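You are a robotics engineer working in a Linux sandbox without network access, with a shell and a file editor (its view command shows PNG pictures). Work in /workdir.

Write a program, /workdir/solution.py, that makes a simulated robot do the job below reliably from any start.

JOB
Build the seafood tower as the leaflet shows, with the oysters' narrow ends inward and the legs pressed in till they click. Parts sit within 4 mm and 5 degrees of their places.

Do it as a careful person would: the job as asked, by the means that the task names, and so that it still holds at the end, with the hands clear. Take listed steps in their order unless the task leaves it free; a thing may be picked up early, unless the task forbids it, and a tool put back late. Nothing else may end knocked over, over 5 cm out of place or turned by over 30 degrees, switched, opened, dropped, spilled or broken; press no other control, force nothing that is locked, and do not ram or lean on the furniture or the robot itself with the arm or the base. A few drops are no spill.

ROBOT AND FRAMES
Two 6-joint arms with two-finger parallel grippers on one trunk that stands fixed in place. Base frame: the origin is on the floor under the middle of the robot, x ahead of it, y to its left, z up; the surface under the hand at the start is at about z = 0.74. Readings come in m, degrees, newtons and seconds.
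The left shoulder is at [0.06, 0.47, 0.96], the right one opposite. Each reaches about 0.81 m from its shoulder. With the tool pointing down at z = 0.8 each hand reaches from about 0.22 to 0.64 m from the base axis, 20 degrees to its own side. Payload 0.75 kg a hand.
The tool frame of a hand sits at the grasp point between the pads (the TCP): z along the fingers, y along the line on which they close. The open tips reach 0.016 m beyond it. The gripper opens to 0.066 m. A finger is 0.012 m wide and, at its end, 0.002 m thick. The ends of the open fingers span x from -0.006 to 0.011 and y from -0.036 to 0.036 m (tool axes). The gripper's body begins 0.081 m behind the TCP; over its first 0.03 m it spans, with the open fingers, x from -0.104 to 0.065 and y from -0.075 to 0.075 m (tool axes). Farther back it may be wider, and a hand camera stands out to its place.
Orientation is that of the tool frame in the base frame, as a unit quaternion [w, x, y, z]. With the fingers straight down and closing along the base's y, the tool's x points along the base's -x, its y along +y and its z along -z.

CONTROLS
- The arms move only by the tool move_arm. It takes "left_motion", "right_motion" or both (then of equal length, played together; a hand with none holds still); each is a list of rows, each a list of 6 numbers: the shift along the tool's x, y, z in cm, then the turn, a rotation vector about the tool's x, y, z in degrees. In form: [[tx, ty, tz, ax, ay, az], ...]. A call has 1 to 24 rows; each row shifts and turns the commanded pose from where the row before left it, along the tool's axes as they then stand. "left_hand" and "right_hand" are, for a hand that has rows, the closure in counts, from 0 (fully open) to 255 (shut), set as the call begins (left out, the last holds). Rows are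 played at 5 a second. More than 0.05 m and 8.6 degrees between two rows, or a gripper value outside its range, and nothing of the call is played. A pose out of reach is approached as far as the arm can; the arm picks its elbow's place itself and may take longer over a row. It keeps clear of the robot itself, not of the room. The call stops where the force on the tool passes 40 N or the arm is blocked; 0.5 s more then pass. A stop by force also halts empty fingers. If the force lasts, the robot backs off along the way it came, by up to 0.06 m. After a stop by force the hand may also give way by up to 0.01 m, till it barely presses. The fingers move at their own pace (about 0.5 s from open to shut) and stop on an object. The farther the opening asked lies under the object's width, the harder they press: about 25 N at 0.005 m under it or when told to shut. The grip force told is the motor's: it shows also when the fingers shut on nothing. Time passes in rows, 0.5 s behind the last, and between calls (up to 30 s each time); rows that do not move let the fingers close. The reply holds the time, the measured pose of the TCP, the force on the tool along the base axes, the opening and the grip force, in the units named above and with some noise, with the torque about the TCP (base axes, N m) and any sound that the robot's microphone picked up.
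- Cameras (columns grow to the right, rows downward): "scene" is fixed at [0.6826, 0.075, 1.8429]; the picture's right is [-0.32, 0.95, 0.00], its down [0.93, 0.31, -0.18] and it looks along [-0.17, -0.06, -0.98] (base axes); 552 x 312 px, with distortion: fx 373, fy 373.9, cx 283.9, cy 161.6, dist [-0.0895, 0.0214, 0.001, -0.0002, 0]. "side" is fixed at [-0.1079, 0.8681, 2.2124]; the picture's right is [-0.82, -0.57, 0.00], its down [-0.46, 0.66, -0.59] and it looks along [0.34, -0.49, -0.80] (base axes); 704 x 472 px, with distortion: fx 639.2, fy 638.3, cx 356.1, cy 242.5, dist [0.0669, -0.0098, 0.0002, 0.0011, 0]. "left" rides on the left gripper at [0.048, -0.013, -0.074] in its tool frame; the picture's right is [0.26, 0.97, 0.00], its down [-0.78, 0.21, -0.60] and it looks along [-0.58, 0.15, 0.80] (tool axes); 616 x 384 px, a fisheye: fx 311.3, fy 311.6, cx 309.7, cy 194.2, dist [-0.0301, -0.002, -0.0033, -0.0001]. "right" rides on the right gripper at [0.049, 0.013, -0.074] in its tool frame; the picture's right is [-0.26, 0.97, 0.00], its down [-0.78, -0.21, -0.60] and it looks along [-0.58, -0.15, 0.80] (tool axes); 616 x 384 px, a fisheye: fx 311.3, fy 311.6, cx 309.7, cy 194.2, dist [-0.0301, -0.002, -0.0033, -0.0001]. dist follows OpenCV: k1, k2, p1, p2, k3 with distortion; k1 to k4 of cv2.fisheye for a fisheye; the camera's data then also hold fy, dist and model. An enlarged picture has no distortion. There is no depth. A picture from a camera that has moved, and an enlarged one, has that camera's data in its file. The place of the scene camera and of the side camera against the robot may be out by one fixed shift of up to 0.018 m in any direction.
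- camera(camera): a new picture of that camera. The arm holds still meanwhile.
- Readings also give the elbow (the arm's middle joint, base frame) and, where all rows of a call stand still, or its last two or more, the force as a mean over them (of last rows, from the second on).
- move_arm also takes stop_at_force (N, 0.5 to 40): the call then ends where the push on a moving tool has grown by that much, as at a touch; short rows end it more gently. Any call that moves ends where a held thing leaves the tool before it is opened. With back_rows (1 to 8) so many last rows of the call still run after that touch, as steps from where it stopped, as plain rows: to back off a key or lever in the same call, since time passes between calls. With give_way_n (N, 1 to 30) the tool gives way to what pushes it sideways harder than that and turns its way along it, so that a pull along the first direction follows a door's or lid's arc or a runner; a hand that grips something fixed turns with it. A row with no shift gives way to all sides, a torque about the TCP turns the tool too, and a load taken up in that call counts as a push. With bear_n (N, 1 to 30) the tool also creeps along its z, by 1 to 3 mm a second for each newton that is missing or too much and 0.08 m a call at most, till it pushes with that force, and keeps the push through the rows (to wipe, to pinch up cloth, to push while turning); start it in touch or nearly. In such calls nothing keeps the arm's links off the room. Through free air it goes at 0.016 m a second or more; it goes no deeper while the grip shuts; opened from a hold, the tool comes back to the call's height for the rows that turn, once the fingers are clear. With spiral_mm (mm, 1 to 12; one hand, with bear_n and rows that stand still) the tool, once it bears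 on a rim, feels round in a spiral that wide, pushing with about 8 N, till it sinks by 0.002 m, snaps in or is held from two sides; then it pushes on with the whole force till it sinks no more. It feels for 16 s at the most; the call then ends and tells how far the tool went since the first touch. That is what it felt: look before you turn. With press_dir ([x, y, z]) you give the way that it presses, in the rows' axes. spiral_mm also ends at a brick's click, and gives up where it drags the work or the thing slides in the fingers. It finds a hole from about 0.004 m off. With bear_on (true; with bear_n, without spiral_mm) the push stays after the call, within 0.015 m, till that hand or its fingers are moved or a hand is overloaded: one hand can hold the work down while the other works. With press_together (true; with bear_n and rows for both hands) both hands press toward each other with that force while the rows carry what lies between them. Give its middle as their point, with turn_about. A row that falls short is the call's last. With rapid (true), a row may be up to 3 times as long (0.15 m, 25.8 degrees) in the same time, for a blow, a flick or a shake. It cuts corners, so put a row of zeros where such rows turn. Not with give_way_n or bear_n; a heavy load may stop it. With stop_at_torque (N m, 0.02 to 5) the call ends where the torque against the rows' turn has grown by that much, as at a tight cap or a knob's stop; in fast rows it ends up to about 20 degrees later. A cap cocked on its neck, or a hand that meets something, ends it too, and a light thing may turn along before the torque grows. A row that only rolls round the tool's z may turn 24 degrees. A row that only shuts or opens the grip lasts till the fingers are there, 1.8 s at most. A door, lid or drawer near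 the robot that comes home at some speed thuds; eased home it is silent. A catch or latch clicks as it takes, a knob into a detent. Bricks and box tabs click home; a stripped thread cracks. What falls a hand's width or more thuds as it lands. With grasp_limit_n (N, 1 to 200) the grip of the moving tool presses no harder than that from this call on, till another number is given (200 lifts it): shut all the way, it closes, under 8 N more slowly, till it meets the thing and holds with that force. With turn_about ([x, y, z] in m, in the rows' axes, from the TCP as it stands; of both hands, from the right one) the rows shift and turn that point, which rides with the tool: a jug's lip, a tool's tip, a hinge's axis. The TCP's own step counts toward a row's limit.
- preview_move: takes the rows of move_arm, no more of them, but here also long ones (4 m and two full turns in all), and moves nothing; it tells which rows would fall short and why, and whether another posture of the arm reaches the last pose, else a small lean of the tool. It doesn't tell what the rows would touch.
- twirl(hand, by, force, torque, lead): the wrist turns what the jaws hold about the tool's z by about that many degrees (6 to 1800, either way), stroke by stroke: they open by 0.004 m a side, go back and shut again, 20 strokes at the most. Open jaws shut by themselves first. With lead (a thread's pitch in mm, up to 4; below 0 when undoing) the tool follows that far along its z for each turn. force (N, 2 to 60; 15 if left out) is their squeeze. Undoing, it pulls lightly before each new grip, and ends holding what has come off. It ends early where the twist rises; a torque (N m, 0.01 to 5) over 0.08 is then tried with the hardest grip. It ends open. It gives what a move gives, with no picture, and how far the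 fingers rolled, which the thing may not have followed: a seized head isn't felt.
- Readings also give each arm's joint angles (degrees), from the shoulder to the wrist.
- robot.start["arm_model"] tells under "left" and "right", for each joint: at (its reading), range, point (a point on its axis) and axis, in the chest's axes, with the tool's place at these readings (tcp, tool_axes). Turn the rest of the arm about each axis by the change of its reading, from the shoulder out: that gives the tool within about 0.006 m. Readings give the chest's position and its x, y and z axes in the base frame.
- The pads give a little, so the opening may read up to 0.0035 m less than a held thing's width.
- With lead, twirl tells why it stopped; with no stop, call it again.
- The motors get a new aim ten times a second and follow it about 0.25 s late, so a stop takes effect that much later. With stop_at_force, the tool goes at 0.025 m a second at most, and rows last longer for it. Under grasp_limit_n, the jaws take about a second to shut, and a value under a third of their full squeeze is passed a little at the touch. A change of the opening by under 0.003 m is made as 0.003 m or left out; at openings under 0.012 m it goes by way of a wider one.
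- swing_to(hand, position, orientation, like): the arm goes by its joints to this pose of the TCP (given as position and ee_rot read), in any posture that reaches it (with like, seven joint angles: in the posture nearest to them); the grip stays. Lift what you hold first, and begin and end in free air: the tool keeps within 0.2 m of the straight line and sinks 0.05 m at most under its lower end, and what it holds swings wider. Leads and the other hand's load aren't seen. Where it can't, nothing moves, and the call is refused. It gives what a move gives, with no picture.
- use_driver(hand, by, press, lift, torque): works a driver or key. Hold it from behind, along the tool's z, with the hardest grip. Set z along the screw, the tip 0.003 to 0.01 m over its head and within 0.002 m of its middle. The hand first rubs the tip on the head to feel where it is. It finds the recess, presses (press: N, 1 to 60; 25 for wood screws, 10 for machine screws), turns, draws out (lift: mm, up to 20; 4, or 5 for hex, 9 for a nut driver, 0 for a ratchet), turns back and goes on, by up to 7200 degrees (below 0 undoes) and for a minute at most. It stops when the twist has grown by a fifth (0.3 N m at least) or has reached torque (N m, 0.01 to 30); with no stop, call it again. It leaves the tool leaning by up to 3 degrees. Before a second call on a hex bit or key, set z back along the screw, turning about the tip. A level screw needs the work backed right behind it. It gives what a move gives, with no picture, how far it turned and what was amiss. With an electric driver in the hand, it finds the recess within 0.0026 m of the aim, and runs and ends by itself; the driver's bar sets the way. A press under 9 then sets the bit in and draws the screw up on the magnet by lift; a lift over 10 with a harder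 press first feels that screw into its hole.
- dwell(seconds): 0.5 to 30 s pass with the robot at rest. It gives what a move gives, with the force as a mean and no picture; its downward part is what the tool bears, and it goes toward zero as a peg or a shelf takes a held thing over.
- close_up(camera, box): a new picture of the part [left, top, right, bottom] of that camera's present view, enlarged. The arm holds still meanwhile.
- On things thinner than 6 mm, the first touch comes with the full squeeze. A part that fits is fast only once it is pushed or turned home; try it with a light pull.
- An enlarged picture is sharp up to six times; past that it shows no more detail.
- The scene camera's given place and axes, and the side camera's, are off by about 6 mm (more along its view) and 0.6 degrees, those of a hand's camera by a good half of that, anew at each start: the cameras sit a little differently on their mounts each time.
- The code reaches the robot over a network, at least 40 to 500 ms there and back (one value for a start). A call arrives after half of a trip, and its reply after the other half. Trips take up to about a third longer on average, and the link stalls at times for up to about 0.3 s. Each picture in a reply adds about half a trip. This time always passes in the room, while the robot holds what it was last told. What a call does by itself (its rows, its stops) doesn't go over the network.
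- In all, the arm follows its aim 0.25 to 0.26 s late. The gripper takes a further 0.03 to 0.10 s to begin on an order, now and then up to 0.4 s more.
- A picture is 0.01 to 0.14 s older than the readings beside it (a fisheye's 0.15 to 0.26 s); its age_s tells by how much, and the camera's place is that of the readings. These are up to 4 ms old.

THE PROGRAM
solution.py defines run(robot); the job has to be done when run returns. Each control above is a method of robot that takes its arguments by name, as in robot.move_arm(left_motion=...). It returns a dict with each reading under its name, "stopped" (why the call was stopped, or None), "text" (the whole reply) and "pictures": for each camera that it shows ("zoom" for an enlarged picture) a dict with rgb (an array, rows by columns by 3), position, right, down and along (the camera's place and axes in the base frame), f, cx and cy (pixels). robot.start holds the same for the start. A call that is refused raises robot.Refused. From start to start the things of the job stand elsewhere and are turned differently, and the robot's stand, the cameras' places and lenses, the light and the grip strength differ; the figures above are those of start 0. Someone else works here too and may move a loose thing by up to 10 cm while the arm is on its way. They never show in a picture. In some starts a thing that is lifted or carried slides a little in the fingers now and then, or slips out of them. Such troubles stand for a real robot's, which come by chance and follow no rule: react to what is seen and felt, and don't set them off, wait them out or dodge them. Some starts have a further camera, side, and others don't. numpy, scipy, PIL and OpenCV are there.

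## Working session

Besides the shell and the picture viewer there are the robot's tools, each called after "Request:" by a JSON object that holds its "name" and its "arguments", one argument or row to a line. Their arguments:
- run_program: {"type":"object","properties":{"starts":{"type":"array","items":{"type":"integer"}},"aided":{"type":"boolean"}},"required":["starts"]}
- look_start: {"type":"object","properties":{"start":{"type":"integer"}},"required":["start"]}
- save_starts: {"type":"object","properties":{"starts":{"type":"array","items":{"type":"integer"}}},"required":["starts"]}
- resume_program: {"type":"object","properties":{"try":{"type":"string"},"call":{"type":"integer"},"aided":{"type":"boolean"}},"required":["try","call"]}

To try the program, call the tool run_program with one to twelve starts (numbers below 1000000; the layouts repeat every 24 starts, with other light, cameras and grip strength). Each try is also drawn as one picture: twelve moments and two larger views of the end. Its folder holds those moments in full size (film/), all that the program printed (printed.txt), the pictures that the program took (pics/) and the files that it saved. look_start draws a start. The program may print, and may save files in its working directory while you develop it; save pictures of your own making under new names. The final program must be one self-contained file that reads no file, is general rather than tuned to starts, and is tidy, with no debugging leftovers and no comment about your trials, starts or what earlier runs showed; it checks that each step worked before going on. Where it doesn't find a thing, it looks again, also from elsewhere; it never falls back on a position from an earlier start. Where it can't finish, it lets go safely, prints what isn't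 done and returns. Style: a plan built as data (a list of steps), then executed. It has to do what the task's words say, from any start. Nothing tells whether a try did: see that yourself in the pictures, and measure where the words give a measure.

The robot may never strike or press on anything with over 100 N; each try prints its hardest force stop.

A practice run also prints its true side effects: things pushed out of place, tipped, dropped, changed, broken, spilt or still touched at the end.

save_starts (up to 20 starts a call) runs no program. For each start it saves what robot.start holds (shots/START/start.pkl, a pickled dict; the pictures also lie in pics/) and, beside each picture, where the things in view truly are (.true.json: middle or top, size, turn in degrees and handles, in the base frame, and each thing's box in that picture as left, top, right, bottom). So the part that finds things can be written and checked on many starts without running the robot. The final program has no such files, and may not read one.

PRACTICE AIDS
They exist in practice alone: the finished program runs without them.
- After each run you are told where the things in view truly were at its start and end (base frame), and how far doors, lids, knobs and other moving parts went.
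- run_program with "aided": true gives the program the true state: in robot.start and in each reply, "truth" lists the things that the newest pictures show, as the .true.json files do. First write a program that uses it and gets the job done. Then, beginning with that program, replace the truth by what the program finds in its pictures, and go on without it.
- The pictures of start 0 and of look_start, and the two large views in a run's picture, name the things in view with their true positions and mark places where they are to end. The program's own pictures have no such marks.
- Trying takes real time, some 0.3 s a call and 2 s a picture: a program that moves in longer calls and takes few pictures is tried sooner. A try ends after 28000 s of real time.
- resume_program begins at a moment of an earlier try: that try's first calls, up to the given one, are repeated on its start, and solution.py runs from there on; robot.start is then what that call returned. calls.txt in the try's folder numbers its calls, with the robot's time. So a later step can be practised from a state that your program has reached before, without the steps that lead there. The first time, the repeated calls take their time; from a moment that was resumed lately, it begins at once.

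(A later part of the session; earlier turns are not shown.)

```bash
cd /workdir; ls; ls dev dev/src runs; wc -l dev/src/*; grep -h probe runs/011_start9/notes.txt runs/011_start16/notes.txt
```

```text
dev
pics
runs
shots
solution.py
start0
viz
dev:
build.sh
cal0.pkl
calfit.py
kin.py
lib.py
m_dish.py
m_finger.py
m_grip.py
m_leaf.py
m_look.py
m_oyster.py
m_plat.py
m_small.py
mk.py
oyster.pkl
pnp0.py
sag.py
sheet.py
src
t1.py
t2.py
t3.py
t_plan.py
t_start.py
tri.py
truths.py
vis0.py
x_base.py
x_kin.py

dev/src:
p1_core.py
p2_fit.py
p3_models.py
p4_arm.py
p5_room.py
p6_job.py
rec.py
x_a.py
x_b.py
x_views.py

runs:
003_start0
004_start0
005_start0
006_start4
006_start8
006_start9
007_start9
008_start9
009_start9
010_start9
011_start0
011_start1
011_start13
011_start16
011_start20
011_start21
011_start22
011_start9
  159 dev/src/p1_core.py
  291 dev/src/p2_fit.py
   85 dev/src/p3_models.py
  159 dev/src/p4_arm.py
  125 dev/src/p5_room.py
  392 dev/src/p6_job.py
   58 dev/src/rec.py
    8 dev/src/x_a.py
   25 dev/src/x_b.py
   27 dev/src/x_views.py
 1329 total
43 probe 0.90 0.30 [0.236, 0.158, 0.236, 0.236] left hand would fall short: row 9, 10, 11, 12, 13, 14, 15, 16, 17, 18, 19, 20, 21 (row 9: the arm would meet the robot's body; sho
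47 probe 0.90 0.22 [0.236, 0.171, 0.236, 0.236] 
51 probe 0.90 0.15 [0.236, 0.171, 0.236, 0.236] 
55 probe 0.90 0.08 [0.236, 0.171, 0.236, 0.236] 
59 probe 0.90 0.00 [0.236, 0.158, 0.236, 0.236] 
63 probe 0.98 0.30 [0.197, 0.08, 0.223, 0.223] left hand would fall short: row 10, 11, 12, 13, 14, 15, 16, 17, 18, 19, 20, 21 (row 10: the arm would meet the robot's body; short
67 probe 0.98 0.22 [0.197, 0.08, 0.223, 0.223] 
71 probe 0.98 0.15 [0.197, 0.08, 0.223, 0.223] 
75 probe 0.98 0.08 [0.197, 0.08, 0.223, 0.223] 
79 probe 0.98 0.00 [0.197, 0.08, 0.223, 0.223] 
83 probe 1.10 0.30 [None, None, None, None] every row is in reach
87 probe 1.10 0.22 [None, None, None, None] 
91 probe 1.10 0.15 [None, None, 0.08, None] 
95 probe 1.10 0.08 [None, None, 0.08, None] 
99 probe 1.10 0.00 [None, None, 0.08, None] 
103 probe 1.20 0.30 [None, None, None, None] every row is in reach
107 probe 1.20 0.22 [None, None, None, None] 
111 probe 1.20 0.15 [None, None, 0.08, None] 
115 probe 1.20 0.08 [None, None, 0.08, None] 
119 probe 1.20 0.00 [None, None, 0.08, None] 
43 probe 0.90 0.30 [0.236, 0.158, 0.236, 0.236] left hand would fall short: row 9, 10, 11, 12, 13, 14, 15, 16, 17, 18, 19, 20, 21 (row 9: the arm would meet the robot's body; sho
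47 probe 0.90 0.22 [0.223, 0.171, 0.236, 0.236] 
51 probe 0.90 0.15 [0.223, 0.171, 0.236, 0.236] 
55 probe 0.90 0.08 [0.223, 0.171, 0.236, 0.236] 
59 probe 0.90 0.00 [0.223, 0.158, 0.236, 0.236] 
63 probe 0.98 0.30 [0.197, 0.08, 0.223, 0.223] left hand would fall short: row 10, 11, 12, 13, 14, 15, 16, 17, 18, 19, 20, 21 (row 10: the arm would meet the robot's body; short
67 probe 0.98 0.22 [0.197, 0.08, 0.223, 0.223] 
71 probe 0.98 0.15 [0.197, 0.08, 0.223, 0.223] 
75 probe 0.98 0.08 [0.197, 0.08, 0.223, 0.223] 
79 probe 0.98 0.00 [0.197, 0.08, 0.223, 0.223] 
83 probe 1.10 0.30 [None, None, None, None] every row is in reach
87 probe 1.10 0.22 [None, None, None, None] 
91 probe 1.10 0.15 [None, None, None, None] 
95 probe 1.10 0.08 [None, None, 0.08, None] 
99 probe 1.10 0.00 [None, None, 0.08, None] 
103 probe 1.20 0.30 [None, None, None, None] every row is in reach
107 probe 1.20 0.22 [None, None, None, None] 
111 probe 1.20 0.15 [None, None, 0.08, None] 
115 probe 1.20 0.08 [None, None, 0.08, None] 
119 probe 1.20 0.00 [None, None, 0.08, None] 
```

```bash
cd /workdir/dev/src; cat p1_core.py p2_fit.py
```

```text
"""Builds the seafood tower of the leaflet with two soft-jointed arms and their hand cameras."""
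import copy
from collections import namedtuple
from functools import cache

import cv2
import numpy as np
from scipy.interpolate import CubicSpline
from scipy.optimize import least_squares
from scipy.spatial.transform import Rotation

MM = 0.001
DEG = np.pi / 180
HANDS = ("left", "right")
UP = np.array([0.0, 0.0, 1.0])


class Trouble(Exception):
    """A step went wrong in a way that looking again may mend."""


# ---------------------------------------------------------------- geometry

def spin(vector):
    return cv2.Rodrigues(np.asarray(vector, float))[0]


def turn_of(rotation):
    return Rotation.from_matrix(rotation).as_rotvec()


def rot_x(angle):
    return spin([angle, 0, 0])


def rot_y(angle):
    return spin([0, angle, 0])


def rot_z(angle):
    return spin([0, 0, angle])


def pose(position=(0, 0, 0), rotation=np.eye(3)):
    matrix = np.eye(4)
    matrix[:3, :3], matrix[:3, 3] = rotation, position
    return matrix


def flat(x, y, z, yaw=0.0):
    return pose((x, y, z), rot_z(yaw))


def inverse(frame):
    return pose(-frame[:3, :3].T @ frame[:3, 3], frame[:3, :3].T)


def carry(frame, points):
    return np.asarray(points) @ frame[:3, :3].T + frame[:3, 3]


def shifted(frame, shift):
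    return pose(frame[:3, 3] + shift, frame[:3, :3])


def raised(frame, height):
    return shifted(frame, height * UP)


def yaw_of(frame):
    return np.arctan2(frame[1, 0] - frame[0, 1], frame[0, 0] + frame[1, 1])


def tilt_of(frame):
    return np.arccos(np.clip(frame[2, 2], -1, 1))


def levelled(frame):
    return flat(*frame[:3, 3], yaw_of(frame))


def apart(a, b):
    return np.linalg.norm(a[:2, 3] - b[:2, 3])


def wrap(angle, period=2 * np.pi):
    return (angle + period / 2) % period - period / 2


def unit(vectors):
    return vectors / (np.linalg.norm(vectors, axis=-1, keepdims=True) + 1e-12)


def downward(heading, pitch=0.0, roll=0.0):
    """Fingers down, then tipped by pitch toward the heading and by roll across it."""
    return rot_z(heading) @ rot_x(roll) @ rot_y(-pitch) @ np.diag([-1.0, 1.0, -1.0])


# ---------------------------------------------------------------- kinematics

UPPER_ARM, FOREARM, HAND_LENGTH = np.hypot(0.3, 0.06), 0.3, 0.1997
ELBOW_OFFSET = np.arctan2(0.06, 0.3)
SHOULDER = {"left": np.array([0.06, 0.47, 0.96]), "right": np.array([0.06, -0.47, 0.96])}
SIDE = {"left": 1, "right": -1}
JOINT_LOW = np.array([-170, -100, 24, -170, 10, -170]) * DEG
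JOINT_HIGH = np.array([170, 70, 152, 170, 124, 170]) * DEG
LONGEST_REACH = 0.599


def forward(hand, joints):
    """Tool pose for joint angles (both arms counted in the right arm's senses)."""
    waist = rot_z(joints[0])
    elbow = SHOULDER[hand] + waist @ rot_y(joints[1] + ELBOW_OFFSET)[:, 2] * UPPER_ARM
    forearm = waist @ rot_y(joints[1] + joints[2])
    tool = forearm @ rot_z(joints[3]) @ rot_y(joints[4]) @ rot_z(joints[5])
    return pose(elbow + forearm[:, 2] * FOREARM + tool[:, 2] * HAND_LENGTH, tool)


def wrist_of(tools):
    return tools[..., :3, 3] - tools[..., :3, 2] * HAND_LENGTH


def joints_for(hand, tools):
    """Joint angles for one or many tool poses; beyond reach the elbow comes out straight."""
    wrist = wrist_of(tools) - SHOULDER[hand]
    cosine = ((wrist ** 2).sum(-1) - UPPER_ARM ** 2 - FOREARM ** 2) / (2 * UPPER_ARM * FOREARM)
    bend = np.arccos(np.clip(cosine, -1, 1))
    waist = np.arctan2(wrist[..., 1], wrist[..., 0])
    lean = (np.arctan2(np.hypot(wrist[..., 0], wrist[..., 1]), wrist[..., 2])
            - np.arctan2(FOREARM * np.sin(bend), UPPER_ARM + FOREARM * np.cos(bend)))
    cw, sw, cf, sf = np.cos(waist), np.sin(waist), np.cos(lean + bend), np.sin(lean + bend)
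    back = np.stack([np.stack([cw * cf, sw * cf, -sf], -1), np.stack([-sw, cw, 0 * cw], -1),
                     np.stack([cw * sf, sw * sf, cf], -1)], -2)
    m = back @ tools[..., :3, :3]
    return np.stack([waist, lean - ELBOW_OFFSET, bend + ELBOW_OFFSET, np.arctan2(m[..., 1, 2], m[..., 0, 2]),
                     np.arccos(np.clip(m[..., 2, 2], -1, 1)), np.arctan2(m[..., 2, 1], -m[..., 2, 0])], -1)


def bearing(hand, point):
    return np.arctan2(point[1] - SHOULDER[hand][1], point[0] - SHOULDER[hand][0])


def glide(start, end, step, long_way=False):
    """Eased poses from start to end; the wrist goes straight and the turn is about the vertical."""
    change = end[:3, :3] @ start[:3, :3].T
    swing = yaw_of(change)
    tip = turn_of(rot_z(-swing) @ change)
    if long_way:
        swing -= np.sign(swing) * 2 * np.pi
    length = max(np.linalg.norm(end[:3, 3] - start[:3, 3]), np.linalg.norm(wrist_of(end) - wrist_of(start)))
    length += abs(swing) * HAND_LENGTH * np.hypot(*start[:2, 2])
    count = int(np.hypot(length / step, np.hypot(swing, np.linalg.norm(tip)) / (7 * DEG))) + 1
    speeds = np.minimum(np.minimum(np.arange(count + 2) + 1, np.arange(count + 2)[::-1] + 1), 3)
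    poses = []
    for share in np.cumsum(speeds) / speeds.sum():
        rotation = rot_z(swing * share) @ spin(tip * share) @ start[:3, :3]
        wrist = wrist_of(start) * (1 - share) + wrist_of(end) * share
        poses.append(pose(wrist + rotation[:, 2] * HAND_LENGTH, rotation))
    return poses


# ---------------------------------------------------------------- cameras

class View:
    """A picture with its lens, the pose of its camera, and a mask of what is open to view."""

    def __init__(self, picture, balance):
        u, _, vt = np.linalg.svd(np.array([picture["right"], picture["down"], picture["along"]], float).T)
        self.frame = pose(picture["position"], u @ vt)
        self.focal = np.array([picture["f"], picture.get("fy", picture["f"])], float)
        self.centre = np.array([picture["cx"], picture["cy"]], float)
        self.dist, self.fisheye = picture.get("dist"), picture.get("model") == "fisheye"
        self.image = cv2.GaussianBlur((picture["rgb"] * balance).astype(np.float32), (0, 0), 0.7)
        self.clear = np.ones(self.image.shape[:2], np.float32)

    def pixels(self, points):
        """Pixels of points given in the camera's frame."""
        k = self.dist
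        if self.fisheye:
            radius = np.hypot(points[..., 0], points[..., 1]) + 1e-12
            angle = np.arctan2(radius, points[..., 2])
            t = angle * angle
            xy = points[..., :2] * (angle * (1 + t * (k[0] + t * (k[1] + t * (k[2] + t * k[3])))) / radius)[..., None]
        else:
            xy = points[..., :2] / np.maximum(points[..., 2:], 1e-3)
            if k is not None:
                x, y = xy[..., 0], xy[..., 1]
                t = np.minimum(x * x + y * y, 2.0)
                gain = 1 + t * (k[0] + t * (k[1] + t * k[4]))
                xy = np.stack([x * gain + 2 * k[2] * x * y + k[3] * (t + 2 * x * x),
                               y * gain + k[2] * (t + 2 * y * y) + 2 * k[3] * x * y], -1)
        return xy * self.focal + self.centre

    def project(self, points):
        return self.pixels(carry(inverse(self.frame), points))

    def on_plane(self, centre, half, step):
        """The picture as seen from straight above on a level square: colours, mask and the points."""
        line = np.arange(-int(half / step), int(half / step) + 1) * step
        x, y = np.meshgrid(centre[0] + line, centre[1] + line)
        points = np.stack([x, y, np.full_like(x, centre[2])], -1)
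        uv = self.project(points)
        blur = 0.4 * step * self.focal[0] / np.linalg.norm(self.frame[:3, 3] - centre)
        image = cv2.GaussianBlur(self.image, (0, 0), blur) if blur > 0.6 else self.image
        return sample(image, uv), sample(self.clear, uv) > 0.5, points

    def seen_at(self, frame):
        view = copy.copy(self)
        view.frame = frame
        return view

    def without(self, bodies):
        """The same view with these convex bodies (sets of points) masked out."""
        view = copy.copy(self)
        view.clear = self.clear.copy()
        share = np.linspace(0, 1, 12)[None, :, None]
        for body in bodies:
            local = carry(inverse(self.frame), body)
            local = local[local[:, 2] > 3 * MM]
            if len(local) > 2:
                corners = cv2.convexHull((local[:, :2] / local[:, 2:]).astype(np.float32))[:, 0]
                corners = unit(np.c_[corners, np.ones(len(corners))])
                border = (corners[:, None] * (1 - share) + np.roll(corners, -1, 0)[:, None] * share).reshape(-1, 3)
                cv2.fillPoly(view.clear, [np.clip(self.pixels(border), -5000, 5000).round().astype(np.int32)], 0)
        return view


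def white_balance(rgb):
    """Gains that make the nearly grey parts of a picture grey."""
    pixels = rgb[::2, ::2].reshape(-1, 3).astype(float)
    pixels = pixels[(pixels.min(1) > 60) & (pixels.max(1) < 245)]
    gain = np.ones(3)
    for width in (0.25, 0.2, 0.15, 0.1):
        red, yellow = tint(pixels * gain)
        grey = pixels[(np.abs(red) < 0.6 * width) & (np.abs(yellow) < width)]
        if len(grey) > 100:
            gain = np.median(grey.mean(1, keepdims=True) / grey, axis=0)
    return gain


def sample(image, uv):
    uv = uv.astype(np.float32)
    return cv2.remap(image, uv[..., 0], uv[..., 1], cv2.INTER_LINEAR, borderValue=0)


def tint(rgb):
    """How red (against green) and how yellow (against blue) colours are, whatever their brightness."""
    red, green, blue = rgb[..., 0], rgb[..., 1], rgb[..., 2]
    level = (red + green + blue) / 3 + 6
    return (red - green) / level, ((red + green) / 2 - blue) / level


# Colours as ranges of (redness, yellowness).
COLOURS = {
    "any": (-9, 9, -9, 9), "grey": (-0.13, 0.13, -0.2, 0.2), "weed": (-0.45, 0.02, 0.07, 1.2),
    "counter": (-0.8, -0.05, -1.4, -0.2), "meat": (-0.06, 0.2, -0.03, 0.55), "shell": (-0.12, 0.16, -0.2, 0.4),
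    "prawn": (0.14, 2, 0.05, 1.3), "mussel": (0.1, 1.1, 0.4, 1.6), "lemon": (-0.1, 0.3, 0.14, 1.6),
    "pith": (-0.12, 0.2, -0.05, 0.7), "sauce": (0.18, 1.2, -0.2, 0.5), "brass": (0.04, 0.9, 0.35, 1.7),
    "rod": (-0.1, 0.9, 0.15, 1.7),
}
# Edges as (weights of R, G, B for a level that drops outward, colour inside, colour outside, least contrast).
EDGES = {
    "bed": ((0, 0, -1), "weed", "any", 0.2), "rim": ((1, 0, -1), "grey", "counter", 0.15),
    "light": ((0.33, 0.33, 0.33), "shell", "any", 0.12), "dark": ((-0.33, -0.33, -0.33), "any", "any", 0.15),
    "meat": ((0.5, 0.5, 0), "meat", "shell", 0.12), "mantle": ((-0.33, -0.33, -0.33), "shell", "shell", 0.12),
    "prawn": ((1, -0.5, -0.5), "prawn", "any", 0.15), "mussel": ((1, 0, -1), "mussel", "any", 0.3),
    "nacre": ((0, 0, -1), "any", "any", 0.2), "peel": ((0.6, 0.6, -1), "lemon", "any", 0.2),
    "pith": ((0, 0, 1), "pith", "lemon", 0.1), "sauce": ((1, -1, 0), "sauce", "any", 0.12),
    "steel": ((0.33, 0.33, 0.33), "grey", "any", 0.12), "lip": ((-0.33, -0.33, -0.33), "any", "grey", 0.12),
    "brass": ((0.7, 0.3, -1), "brass", "any", 0.25), "rod": ((0.7, 0.3, -1), "rod", "any", 0.15),
}


def is_colour(rgb, name):
    red, yellow = tint(rgb)
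    low_red, high_red, low_yellow, high_yellow = COLOURS[name]
    return (red > low_red) & (red < high_red) & (yellow > low_yellow) & (yellow < high_yellow)


def is_edge(inner, outer, edge):
    weights, inner_colour, outer_colour, least = EDGES[edge]
    contrast = (inner - outer) @ np.array(weights, np.float32) / ((inner + outer).mean(-1) / 2 + 10)
    return (contrast > least) & is_colour(inner, inner_colour) & is_colour(outer, outer_colour)


# ---------------------------------------------------------------- fitting outlines to pictures

class Ring:
    """A closed edge that runs anticlockwise. It shows while the camera's outward slope is within limits."""

    def __init__(self, edge, points, slopes=(-9, 9)):
        self.edge, self.points, self.slopes = edge, np.asarray(points, float), slopes
        self.along = unit(np.roll(self.points, -1, 0) - np.roll(self.points, 1, 0))
        self.out = unit(np.cross(self.along, UP))

    def seen_from(self, eye):
        sight = eye - self.points
        slope = (sight * self.out).sum(1) / np.maximum(sight[:, 2], 1e-6)
        shown = (slope > self.slopes[0]) & (slope < self.slopes[1])
        return self.points[shown], self.along[shown], self.out[shown]


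class Tube:
    """A round body along a spine; its edges are its two sides as the camera sees them."""

    def __init__(self, edge, spine, radii):
        self.edge, self.points = edge, np.asarray(spine, float)
        self.radii = np.broadcast_to(radii, len(self.points))[:, None]
        self.along = unit(np.gradient(self.points, axis=0))

    def seen_from(self, eye):
        sight = eye - self.points
        side = np.cross(self.along, sight)
        distance = np.linalg.norm(side, axis=1, keepdims=True)
        shown = distance[:, 0] > np.maximum(0.25 * np.linalg.norm(sight, axis=1), 2 * self.radii[:, 0])
        side, share = unit(side), np.minimum(self.radii / (distance + 1e-9), 1)
        near = np.cross(side, self.along) * share
        out = np.vstack([(near + sign * side * np.sqrt(1 - share ** 2))[shown] for sign in (1, -1)])
        both = np.tile(np.flatnonzero(shown), 2)
        return self.points[both] + out * self.radii[both], self.along[both], out


class Line:
    """A straight edge with the direction that leads out of the body."""

    def __init__(self, edge, start, end, out, count):
        self.edge, self.points = edge, np.linspace(start, end, count)
        self.along = np.tile(unit(np.subtract(end, start)), (count, 1))
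        self.out = np.tile(out, (count, 1))

    def seen_from(self, eye):
        return self.points, self.along, self.out


def oval(x, y, z, length, width=None, taper=0.0, yaw=0.0, count=32):
    """Points of a level egg curve, given in mm; taper widens its front and narrows its back."""
    t = np.arange(count) * 2 * np.pi / count
    curve = np.c_[x + length * np.cos(t), y + (width or length) * np.sin(t) * (1 + taper * np.cos(t)), z + 0 * t]
    return curve @ rot_z(yaw).T * MM


def find_edges(view, outline, frame, reach):
    """Looks across an outline for its edges. Gives points, their edges' pixels, normals, pixels per metre,
    and how many points were open to view."""
    local = inverse(view.frame) @ frame
    eye = inverse(local)[:3, 3]
    pieces = [(piece.edge, *piece.seen_from(eye)) for piece in outline]
    kinds = np.concatenate([[edge] * len(points) for edge, points, _, _ in pieces])
    points, along, out = (np.vstack([piece[i] for piece in pieces]) for i in (1, 2, 3))
    if not len(points):
        return points, points[:, :2], points[:, :2], points[:, 0], 0
    inside = carry(local, points)
    uv = view.pixels(inside)
    tangent = view.pixels(carry(local, points + 1e-4 * along)) - uv
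    normal = unit(np.c_[tangent[:, 1], -tangent[:, 0]])
    normal *= np.sign(((view.pixels(carry(local, points + 1e-4 * out)) - uv) * normal).sum(1))[:, None]
    scale = view.focal[0] / np.linalg.norm(inside, axis=1)
    span = np.clip(reach * scale, 2.5, 30)
    steps = np.arange(-np.ceil(span.max()) - 2.5, np.ceil(span.max()) + 2.6, 0.5)
    track = uv[:, None] + normal[:, None] * steps[:, None]
    sideways = 0.8 * unit(tangent)[:, None]
    colours = (sample(view.image, track + sideways) + sample(view.image, track - sideways)) / 2
    clear = sample(view.clear, track) > 0.99
    clear = clear[:, :-10] & clear[:, 10:] & (inside[:, 2:] > 0.01)
    steps, inner, outer = steps[5:-5], colours[:, :-10], colours[:, 10:]
    slope, score = np.zeros((2, *clear.shape))
    for edge in set(kinds):
        rows = kinds == edge
        level = colours[rows] @ np.array(EDGES[edge][0], np.float32)
        slope[rows] = level[:, 3:-7] - level[:, 7:-3]
        brightness = (inner[rows] + outer[rows]).mean(-1) / 2 + 10
        score[rows] = np.sqrt(np.maximum(slope[rows], 0) / brightness) * is_edge(inner[rows], outer[rows], edge)
    peak = np.zeros_like(clear)
    peak[:, 1:-1] = (slope[:, 1:-1] >= slope[:, :-2]) & (slope[:, 1:-1] > slope[:, 2:])
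    score *= clear * peak * (np.abs(steps) <= span[:, None]) * np.exp(-0.6 * (steps / span[:, None]) ** 2)
    rows = np.flatnonzero(score.max(1) > 0)
    best = score[rows].argmax(1)
    before, at, after = slope[rows, best - 1], slope[rows, best], slope[rows, best + 1]
    offset = steps[best] + 0.25 * (before - after) / (before - 2 * at + after - 1e-9)
    return (points[rows], uv[rows] + normal[rows] * offset[:, None], normal[rows], scale[rows],
            int(clear[:, len(steps) // 2].sum()))


class Fit:
    """The pose at which an outline best matches pictures, held near a guess by slack (the likely error
    along and about the guess's axes). share is the part of the visible outline that was matched."""

    def __init__(self, views, outline, guess, slack, reach=6 * MM):
        self.frame, change = guess, np.zeros(6)
        slack = np.r_[np.array(slack[:3]) * MM, np.array(slack[3:]) * DEG]
        reaches = [reach]
        while reaches[-1] > 1.3 * MM:
            reaches.append(reaches[-1] * 0.62)
        for reach in reaches + reaches[-1:]:
            found = [(view, *find_edges(view, outline, self.frame, reach)) for view in views]
            scale = np.concatenate([f[4] for f in found])
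            width = np.maximum(reach * scale / 2.5, 1.0)

            def misses(change):
                frame = guess @ pose(change[:3], spin(change[3:]))
                return np.concatenate([((view.project(carry(frame, points)) - uv) * normal).sum(1)
                                       for view, points, uv, normal, _, _ in found])

            miss = misses(change)
            slopes = np.stack([(misses(change + 1e-5 * axis) - miss) / 1e-5 for axis in np.eye(6)], 1)
            for _ in range(4):
                weight = 1 / (1 + (miss / width) ** 2) ** 2 / (1.5 * width) ** 2
                self.certainty = slopes.T @ (slopes * weight[:, None]) + np.diag(slack ** -2)
                step = -np.linalg.solve(self.certainty, slopes.T @ (weight * miss) + change / slack ** 2)
                change, miss = change + step, miss + slopes @ step
            self.frame = guess @ pose(change[:3], spin(change[3:]))
        self.matched = int((np.abs(miss) < np.maximum(1.2, 0.7 * MM * scale)).sum())
        self.share = self.matched / max(sum(f[5] for f in found), 1)

    def good(self, share=0.5, matched=20):
        return self.share >= share and self.matched >= matched


def search(view, outline, centre, half, yaws, step, count):
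    """Likely poses of a flat outline whose foot is level with centre: the best few, each with its score."""
    height = np.mean([piece.points[:, 2].mean() for piece in outline])
    image, clear, points = view.on_plane(centre + height * UP, half, step)
    size = len(image)
    margin = int(max(np.abs(piece.points[:, :2]).max() for piece in outline) * 1.5 / step) + 2
    grid = np.stack(np.meshgrid(np.arange(size), np.arange(size)), -1)
    votes = {}
    for sector in range(16):
        across = 1.1 * np.array([np.cos(sector * np.pi / 8), np.sin(sector * np.pi / 8)])
        inner, outer = sample(image, grid - across), sample(image, grid + across)
        for edge in {piece.edge for piece in outline}:
            shown = (is_edge(inner, outer, edge) & clear).astype(np.uint8)
            votes[edge, sector] = np.pad(cv2.dilate(shown, np.ones((2, 2), np.uint8)), margin)
    best, best_yaw = np.zeros((2, size, size), np.float32)
    for yaw in yaws:
        score = np.zeros((size, size), np.uint16)
        for piece in outline:
            cells = np.round(piece.points @ rot_z(yaw).T / step + 0.5).astype(int) + margin
            sectors = np.round((np.arctan2(piece.out[:, 1], piece.out[:, 0]) + yaw) * 8 / np.pi).astype(int) % 16
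            for (column, row, _), sector in zip(cells, sectors):
                score += votes[piece.edge, sector][row:row + size, column:column + size]
        score = cv2.GaussianBlur(score.astype(np.float32), (0, 0), 0.7)
        best_yaw[score > best] = yaw
        best = np.maximum(best, score)
    best /= sum(len(piece.points) for piece in outline)
    found = []
    for _ in range(count):
        row, column = np.unravel_index(best.argmax(), best.shape)
        found.append((best[row, column], flat(*points[row, column, :2], centre[2], best_yaw[row, column])))
        cv2.circle(best, (int(column), int(row)), margin // 3 + 2, 0, -1)
    return found
```

```bash
cd /workdir/dev/src; cat p3_models.py p4_arm.py p5_room.py
```

```text
# ---------------------------------------------------------------- the parts (sizes in mm, origin under the middle)

THIRDS = np.arange(3) * 120 * DEG
SIXTHS = (np.arange(6) * 60 + 30) * DEG
ROUND = np.arange(24) * 15 * DEG


def upright(x, y, low, high, count, yaw=0.0):
    return np.c_[np.full(count, x), np.full(count, y), np.linspace(low, high, count)] @ rot_z(yaw).T * MM


def solid(low, high, length, width=None, taper=0.0, x=0.0, yaw=0.0):
    """Corners of an upright prism on an egg curve."""
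    count = 12 if length < 50 else 36
    return np.vstack([oval(x, 0, z, length, width, taper, yaw, count) for z in (low, high)])


class Kind:
    """What a part looks like and how it is taken.

    face: its flat edges, by which it is searched for; sides: further edges; solids: the room it takes;
    period: the turn after which it looks the same (0: round); grain: the size of its details;
    holds: the ways to take it (heading of the hand, grip point, width, cost); force: of the grip."""

    def __init__(self, name, face, sides, solids, period, grain, holds=(), force=0):
        self.name, self.face, self.outline, self.solids = name, face, face + sides, solids
        self.period, self.grain = period * DEG, grain * MM
        self.holds, self.force = holds, force
        self.turns = np.arange(0, 359, period) * DEG if period else ROUND
        self.points = sum(len(piece.points) for piece in self.outline)
        self.radius = max(np.linalg.norm(body[:, :2], axis=1).max() for body in solids)


def holds(grip, width, headings=range(0, 180, 15), cost=0):
    return [(heading + flip, np.array(grip) * MM, width * MM, cost) for heading in headings for flip in (0, 180)]


PRAWN_SPINE = CubicSpline(range(6), [(17.1, -5, 7.5), (12.5, 5.3, 8.1), (1, 9.3, 7.8), (-12.7, 7.7, 6.8),
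                                     (-20.7, 0, 5), (-14.6, -11.6, 3.1)])(np.linspace(0, 5, 24)) * MM
PRAWN_BODY = Tube("prawn", PRAWN_SPINE * [1, 1, 0] + 8.5 * MM * UP, PRAWN_SPINE[:, 2])
PRAWN_SIDES = PRAWN_BODY.seen_from(9 * UP)[0].reshape(2, -1, 3)

PLATTER = Kind(
    "platter",
    [Ring("bed", oval(95, 0, 20, 38.3, 24.4, yaw=yaw, count=24)) for yaw in SIXTHS]
    + [Ring("bed", oval(-112, 0, 20, 22.5, yaw=yaw, count=20)) for yaw in THIRDS]
    + [Ring("bed", oval(0, 0, 20, 27.9, count=24))],
    [Ring("steel", oval(0, 0, 30.3, 150, count=120), (-9, 0.3))]
    + [Ring("brass", oval(103, 0, 40, 9.7, yaw=yaw, count=16), (-9, 0)) for yaw in THIRDS]
    + [Tube("brass", upright(103, 0, 27, 37, 4, yaw), 9.5 * MM) for yaw in THIRDS],
    [solid(0, 30, 150), solid(0, 20, 141)] + [solid(20, 40, 10, x=103, yaw=yaw) for yaw in THIRDS], period=120, grain=4)
DISH = Kind(
    "small dish",
    [Ring("bed", oval(51, 0, 10.5, 30.5, 23.6, yaw=yaw, count=24)) for yaw in THIRDS]
    + [Ring("bed", oval(-51, 0, 10.5, 28.5, 15.6, yaw=yaw, count=24)) for yaw in THIRDS],
    [Ring("steel", oval(0, 0, 20.8, 90.1, count=72), (-9, 0.3))]
    + [Ring("brass", oval(103, 0, 18.6, 10.6, yaw=yaw, count=16), (-9, 0.1)) for yaw in THIRDS],
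    [solid(0, 11, 90), solid(11, 66, 10.5)] + [solid(11, 19, 11, x=103, yaw=yaw) for yaw in THIRDS],
    period=120, grain=3, holds=holds((0, 0, 60), 20), force=200)
LEG = Kind(
    "leg", [Ring("brass", oval(0, 0, 127, 7, count=24), (-9, -0.1))],
    [Tube("rod", upright(0, 0, 25, 120, 20), 7 * MM), Tube("brass", upright(0, 0, 132, 137, 3), 3.6 * MM)],
    [solid(0, 142, 7)], period=0, grain=1.5, holds=holds((0, 0, 105), 14), force=200)
POT = Kind(
    "sauce pot", [Ring("sauce", oval(0, 0, 27, 22.3), (-9, 0))],
    [Ring("steel", oval(0, 0, 34, 25.2), (-9, 0)), Ring("sauce", oval(0, 0, 34, 21.8), (0.3, 9))],
    [solid(0, 34, 25)], period=0, grain=3, holds=holds((0, 0, 28), 50), force=15)
LEMON = Kind(
    "lemon half", [Ring("peel", oval(0, 0, 23, 22.9), (-9, 0.25))], [Ring("pith", oval(0, 0, 23, 21.3))],
    [solid(0, 23, 23)], period=0, grain=2, holds=holds((0, 0, 27), 46), force=5)
OYSTER = Kind(
    "oyster",
    [Ring("meat", oval(-0.2, 0, 19.5, 25.9, 15.1, 0.356), (-0.8, 9)),
     Ring("mantle", oval(0, 0, 18.1, 30.1, 18.1, 0.331), (-9, 0.5)),
     Ring("light", oval(0, 0, 22, 37.5, 21.8, 0.366), (-9, 0.25))], [],
    [solid(0, 22, 38, 22.5, 0.36)], period=360, grain=1.5, holds=holds((7, 0, 22), 45, [0]), force=10)
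MUSSEL = Kind(
    "mussel", [Ring("mussel", oval(-0.4, 0, 15.7, 19.2, 9.1, 0.353, count=48), (-0.8, 9))], [],
    [solid(0, 18, 27.5, 13, 0.4)], period=360, grain=1.5, force=8,
    holds=holds((5, 0, 20), 27, [0]) + holds((4, 0, 20), 36, [-20, 20], 90) + holds((0, 0, 20), 55, [80, 90, 100], 120))
PRAWN = Kind(
    "prawn", [Ring("prawn", np.vstack([PRAWN_SIDES[0], PRAWN_SIDES[1][::-1]]), (0, 0))], [PRAWN_BODY],
    [solid(0, 16, 27, 18)], period=360, grain=1.5, holds=holds((0, 9, 19), 16, [0]), force=5)


# ---------------------------------------------------------------- arms

OPENING = 0.066
# Friction keeps a joint's reading off its command: by the first row going down, by the second going up.
FRICTION_LAG = np.array([[0.2, 1.0, 0.2, 0.1, 0.25, 0.25], [-0.2, -0.35, -0.4, -0.1, -0.05, -0.25]]) * DEG
LEVERS = np.array([0.55, 0.55, 0.35, 0.2, 0.2, 0.04])
FINGER = np.array([(-3.5, -0.5, 17), (9.5, -0.5, 17), (-3.5, 2.5, 17), (9.5, 2.5, 17),
                   (-24, -0.5, -52), (30, -0.5, -52), (-24, 25, -52), (30, 25, -52)]) * MM


def fingers(gap, corners=FINGER):
    return [(corners + [0, gap / 2, 0]) * [1, side, 1] for side in (1, -1)]


def finger_outline(gap):
    edges = [((3.9, 0, 15.8), (-0.4, 0, 15.8), (0, 0, 1), 6), ((-2.1, 0, 13.8), (-8, 0, -24.2), (-1, 0, 0), 14),
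             ((9.1, 0.8, 13.7), (15.65, 10.25, -14.2), (0.7, 0.7, 0), 14)]
    return [Line("dark", *(np.array([start, end]) * MM + [0, gap / 2, 0]) * [1, side, 1],
                 np.multiply(out, [1, side, 1]), count) for start, end, out, count in edges for side in (1, -1)]


class Arm:
    """One arm, moved in true poses: it undoes the errors of its readings and its joints' friction."""

    def __init__(self, robot, hand):
        self.robot, self.hand = robot, hand
        self.offsets, self.shift = np.zeros(6), np.zeros(3)
        self.lag = FRICTION_LAG.mean(0)
        self.hear(robot.start)
        self.balance = white_balance(robot.start["pictures"][hand]["rgb"])
        self.told_mount = inverse(self.reading) @ View(robot.start["pictures"][hand], self.balance).frame
        self.mount = self.told_mount
        self.parked = False

    def hear(self, reply):
        w, x, y, z = reply[f"{self.hand}_ee_rot"]
        self.reading = pose(reply[f"{self.hand}_position"], Rotation.from_quat([x, y, z, w]).as_matrix())
        self.gap, self.text = reply[f"{self.hand}_finger_gap"], reply["text"]
        self.force = np.array(reply[f"{self.hand}_force"])

    @property
    def frame(self):
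        return shifted(forward(self.hand, joints_for(self.hand, self.reading) + self.offsets), self.shift)

    def joints(self, tools):
        tools = np.array(tools)
        tools[..., :3, 3] -= self.shift
        return joints_for(self.hand, tools) - self.offsets

    def reaches(self, tools):
        joints = self.joints(tools)
        return ((joints > JOINT_LOW) & (joints < JOINT_HIGH)).all(-1)

    def within_reach(self, tool):
        """The pose, drawn level toward the shoulder if it lies too far out."""
        wrist = wrist_of(tool) - self.shift - SHOULDER[self.hand]
        excess = np.hypot(*wrist[:2]) - np.sqrt(max(LONGEST_REACH ** 2 - wrist[2] ** 2, 0.01))
        return shifted(tool, -max(excess, 0) * unit(wrist * [1, 1, 0]))

    def route(self, *tools, start=None, step=0.04):
        """Poses from where the hand is through the given ones, turning the way that the wrist allows."""
        poses = [self.frame if start is None else start]
        for tool in tools:
            ways = [glide(poses[-1], tool, step, long_way) for long_way in (False, True)]
            poses += min(ways, key=lambda way: np.abs(np.diff(self.joints(poses[-1:] + way), axis=0)).sum())
        return poses[1:]

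    def send(self, rows, **options):
        reply = self.robot.move_arm(**{f"{self.hand}_motion": np.array(rows, float).tolist()}, **options)
        self.hear(reply)
        self.parked = False
        return reply["stopped"]

    def follow(self, aims, lead=1.0, **options):
        """Goes through joint angles, leading each joint by its friction in the way that it turns."""
        now = joints_for(self.hand, self.reading)
        command, rows = forward(self.hand, now - self.lag), []
        for aim in aims:
            going = np.abs(aim - now) > 0.02 * DEG
            edge = np.where(aim > now, FRICTION_LAG[1], FRICTION_LAG[0])
            now = np.where(going, aim, now)
            target = forward(self.hand, now - np.where(going, self.lag + lead * (edge - self.lag), self.lag))
            self.lag = np.where(going, edge, self.lag)
            step = inverse(command) @ target
            parts = int(max(np.linalg.norm(step[:3, 3]) / 0.049, np.linalg.norm(turn_of(step[:3, :3])) / 0.148)) + 1
            turn = turn_of(step[:3, :3]) / parts
            rows += [np.r_[spin(-turn * i) @ step[:3, 3] / parts * 100, turn / DEG] for i in range(parts)]
            command = target
        rows.append(np.zeros(6))
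        for chunk in np.array_split(rows, (len(rows) + 23) // 24):
            stopped = self.send(chunk, **options)
            if stopped:
                raise Trouble(f"the {self.hand} arm stopped: {stopped}")

    def go(self, *tools, step=0.04, **options):
        self.follow(self.joints(self.route(*tools, step=step)), **options)

    def settle(self, tool, within=0.8 * MM, tries=5):
        """Creeps up on a pose till the readings agree with it. Gives the distance that is left."""
        for _ in range(tries):
            now = joints_for(self.hand, self.reading)
            aim = self.joints(tool)
            aim[3:] = np.where(np.abs(aim - now)[3:] > 0.7 * DEG, aim[3:], now[3:])
            miss = np.linalg.norm(self.frame[:3, 3] - tool[:3, 3])
            if miss > 12 * MM or (miss < within and (aim[3:] == now[3:]).all()):
                break
            tip = forward(self.hand, aim + self.offsets)[:3, 3]
            slopes = np.stack([forward(self.hand, aim + self.offsets + 1e-5 * axis)[:3, 3] - tip
                               for axis in np.eye(6)[:3]], 1) / 1e-5
            aim[:3] += np.linalg.solve(slopes.T @ slopes + 2e-4 * np.eye(3), slopes.T @ (tool[:3, 3] - self.shift - tip))
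            aim = np.where(np.abs(aim - now) * LEVERS > 0.35 * within, aim, now)
            self.follow([aim], lead=0.75)
            stuck = (joints_for(self.hand, self.reading) - now) * np.sign(aim - now) < 0.25 * np.abs(aim - now)
            self.lag += stuck * 0.12 * (FRICTION_LAG.mean(0) - self.lag) * 2
        return np.linalg.norm(self.frame[:3, 3] - tool[:3, 3])

    def grip(self, gap, force=200):
        self.send(np.zeros((1, 6)), grasp_limit_n=force, **self.closure(gap))

    def closure(self, gap):
        return {f"{self.hand}_hand": int(np.clip(round(255 * (1 - gap / OPENING)), 0, 255))}

    def look(self):
        """A picture of the hand's camera, at its true place and without the fingers."""
        view = View(self.robot.camera(camera=self.hand)["pictures"][self.hand], self.balance)
        self.reading = view.frame @ inverse(self.told_mount)
        view.frame = self.frame @ self.mount
        view.number = self.robot.pictures  # dev
        return view.without([carry(self.frame, finger) for finger in fingers(self.gap)])

    def find_fingers(self, views):
        """Learns where the camera sits on the hand, from pictures of the open fingers."""
        views = [view.seen_at(self.told_mount) for view in views]
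        for view in views:
            view.clear = np.ones_like(view.clear)
        fit = Fit(views, finger_outline(self.gap), np.eye(4), (4, 4, 4, 0.05, 0.05, 0.05), 9 * MM)
        note("fingers", self.hand, fit.frame[:3, 3] / MM, fit.share)  # dev
        if fit.good(0.35):
            self.mount = inverse(fit.frame) @ self.told_mount
        return fit.good(0.35)

    def calibrate(self, sightings, target):
        """Learns the readings' errors from (reading, pose of the target in the camera's frame) pairs."""
        marks = oval(0, 0, 20, 100, count=4)
        likely = np.r_[np.array([2, 0.7, 0.7, 4, 4, 4]) * DEG, np.array([20, 20, 6]) * MM, [0.3 * DEG] * 3]
        joints = [joints_for(self.hand, reading) for reading, _ in sightings]

        def misses(x):
            mount = pose(rotation=spin(x[9:])) @ self.mount
            gaps = [carry(shifted(forward(self.hand, angles + x[:6]), x[6:9]) @ mount @ seen, marks) - carry(target, marks)
                    for angles, (_, seen) in zip(joints, sightings)]
            return np.r_[np.ravel(gaps) / (0.7 * MM), x / likely]

        result = least_squares(misses, np.zeros(12), x_scale=likely)
        self.offsets, self.shift = result.x[:6], result.x[6:9]
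        note("calibration", self.hand, self.offsets / DEG, self.shift / MM, result.x[9:] / DEG, np.abs(result.fun[:-12]).reshape(-1, 12).max(1) * .7)  # dev
        return pose(rotation=spin(result.x[9:])) @ self.mount


# ---------------------------------------------------------------- planning

TABLE = 0.74
CELL = 2 * MM
MAP_CORNER, MAP_SHAPE = np.array([-0.1, -0.95]), (950, 600)


def box_surface(low, high, spacing=14):
    lines = [np.linspace(a, b, int((b - a) / spacing) + 2) for a, b in zip(low, high)]
    points = np.stack(np.meshgrid(*lines), -1).reshape(-1, 3)
    return points[((points == low) | (points == high)).any(1)] * MM


# The rail, the large camera, the wrist and the small camera, each with some room to spare.
HAND_BODY = np.vstack([box_surface((-25, -79, -108), (26, 79, -72), 17), box_surface((-112, -29, -143), (-56, 29, -90), 19),
                       box_surface((-38, -38, -235), (38, 38, -112), 20)]
                      + [unit(box_surface((-1, -1, -1), (1, 1, 1), 2)) * 0.016 + (0.051, y, -0.08) for y in (-0.013, 0.013)])
FINGER_SURFACE = np.array([(FINGER[a] * (1 - s) + FINGER[b] * s) * (1 - t) + (FINGER[a + 4] * (1 - s) + FINGER[b + 4] * s) * t
                           for a, b in ((0, 1), (2, 3)) for s in np.linspace(0, 1, 4)
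                           for t in (0, 0.07, 0.15, 0.25, 0.37, 0.5, 0.65, 0.82, 1)]) - 1 * MM * UP


@cache
def hand_points(gap):
    return np.vstack([HAND_BODY, *fingers(gap, FINGER_SURFACE)])


def cells_of(points):
    return np.clip(((points[..., :2] - MAP_CORNER) / CELL).round().astype(np.int32), 0, np.array(MAP_SHAPE[::-1]) - 1)


def disc(radius):
    return cv2.getStructuringElement(cv2.MORPH_ELLIPSE, (2 * round(radius / CELL) + 1,) * 2)


class Room:
    """How high things stand on the table: as they are, and with room to spare round them."""

    def __init__(self, groups):
        self.tight = np.full(MAP_SHAPE, TABLE, np.float32)
        for bodies in groups:
            heights = np.zeros(MAP_SHAPE, np.float32)
            for body in bodies:
                cv2.fillConvexPoly(heights, cv2.convexHull(cells_of(body)), body[:, 2].max())
            self.tight = np.maximum(self.tight, heights)
        self.roomy = cv2.dilate(self.tight, disc(4 * MM))
        self.wide = cv2.dilate(self.tight, disc(12 * MM))

    def clearances(self, tools, points):
        """For each pose, how far its points stay above things: as these are, with some room and with much."""
        tools = np.asarray(tools, np.float32)
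        x, y, z = np.moveaxis(tools[..., :3, :] @ np.c_[points, np.ones(len(points))].T.astype(np.float32), -2, 0)
        column, row = (((v - np.float32(corner - CELL / 2)) / np.float32(CELL)).astype(np.int32) for v, corner in zip((x, y), MAP_CORNER))
        cells = row * MAP_SHAPE[1] + column
        return [(z - heights.take(cells, mode="clip")).min(-1) for heights in (self.tight, self.roomy, self.wide)]


PITCHES = np.r_[np.arange(0, 30, 5), np.arange(30, 46, 2.5)]
PITCHES = np.r_[PITCHES, -PITCHES[1:]]


def grasps_of(kind):
    """Tool poses in the frame of a part, how awkward each is, and the width that each closes on."""
    grasps, costs, widths = [], [], []
    for twist, grip, width, cost in kind.holds:
        for pitch in PITCHES:
            for roll in (0, -5, 5, -10, 10, -15, 15) if kind.period == 2 * np.pi and not cost else (0,):
                rotation = downward(twist * DEG, pitch * DEG, roll * DEG)
                steep = max(abs(pitch) - 25, 0) * MM * (kind is OYSTER)
                rise = (abs(np.sin(roll * DEG)) * width / 3 + 0.016 * (np.cos(pitch * DEG) - 1)
                        + 0.006 * abs(np.sin(pitch * DEG)) + 0.3 * steep)
                inward = -0.6 * steep * unit(rotation[:, 2] * [1, 1, 0])
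                grasps.append(pose(grip + rise * UP + inward - 3 * MM * rotation[:, 0], rotation))
                costs.append(cost + 0.02 * pitch ** 2 + 0.3 * abs(pitch) + 0.25 * roll ** 2 + 1.5 * abs(roll))
                widths.append(width)
    return np.array(grasps), np.array(costs), np.array(widths)


def awkwardness(arm, room, tools, gap):
    """What it costs to have the hand at these poses: infinite where it can't be."""
    costs = np.full(len(tools), np.inf)
    joints = arm.joints(tools)
    spare = np.minimum(joints - JOINT_LOW, JOINT_HIGH - joints) / DEG
    able = np.flatnonzero(spare.min(1) > 1.5)
    tight, roomy, wide = room.clearances(tools[able], hand_points(gap))
    costs[able] = np.maximum(12 - spare[able].min(1), 0) + np.where(tight < 0, np.inf, 25 * (roomy < 0) + 6 * (wide < 0))
    return costs


PICK_PLAY, RELEASE_PLAY = 15 * MM, 7 * MM
HOP_COST = 70


def plan_hop(arms, room, kind, start, goals, rests):
    """The arm and grasp that begin a part's cheapest way from start to one of the goals. Where no one grasp
    serves at both ends, the way leads over resting places. Also gives the poses at which the part may be
    put down (the goals first), and the cost of going on from each."""
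    grasps, strain, widths = grasps_of(kind)

    def costs_at(frames, play):
        costs = np.zeros((len(frames), len(arms), len(grasps))) + strain / 2
        for i, frame in enumerate(frames):
            for j, arm in enumerate(arms):
                for width in set(widths):
                    some = widths == width
                    costs[i, j, some] += awkwardness(arm, room, frame @ grasps[some], min(width + play, OPENING))
        return costs.reshape(len(frames), -1)

    taking = costs_at([start], PICK_PLAY)[0]
    ending = onward = costs_at(goals, RELEASE_PLAY).min(0)
    if (taking + ending).min() < HOP_COST:
        rests, further = [start], [10 * HOP_COST]
    else:
        resting = costs_at(rests, PICK_PLAY)
        for _ in range(2):
            further = HOP_COST + (resting + onward).min(1)
            onward = np.minimum(ending, (resting + further[:, None]).min(0))
    choice = (taking + onward).argmin()
    if np.isinf(taking[choice] + onward[choice]):
        raise Trouble(f"there is no way to move the {kind.name}")
    note("plan", kind.name, arms[choice // len(grasps)].hand, strain[choice % len(grasps)], taking[choice], onward[choice])  # dev
    hand, choice = divmod(choice, len(grasps))
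    return arms[hand], grasps[choice], widths[choice], np.array(goals + rests), np.r_[np.zeros(len(goals)), further]
```

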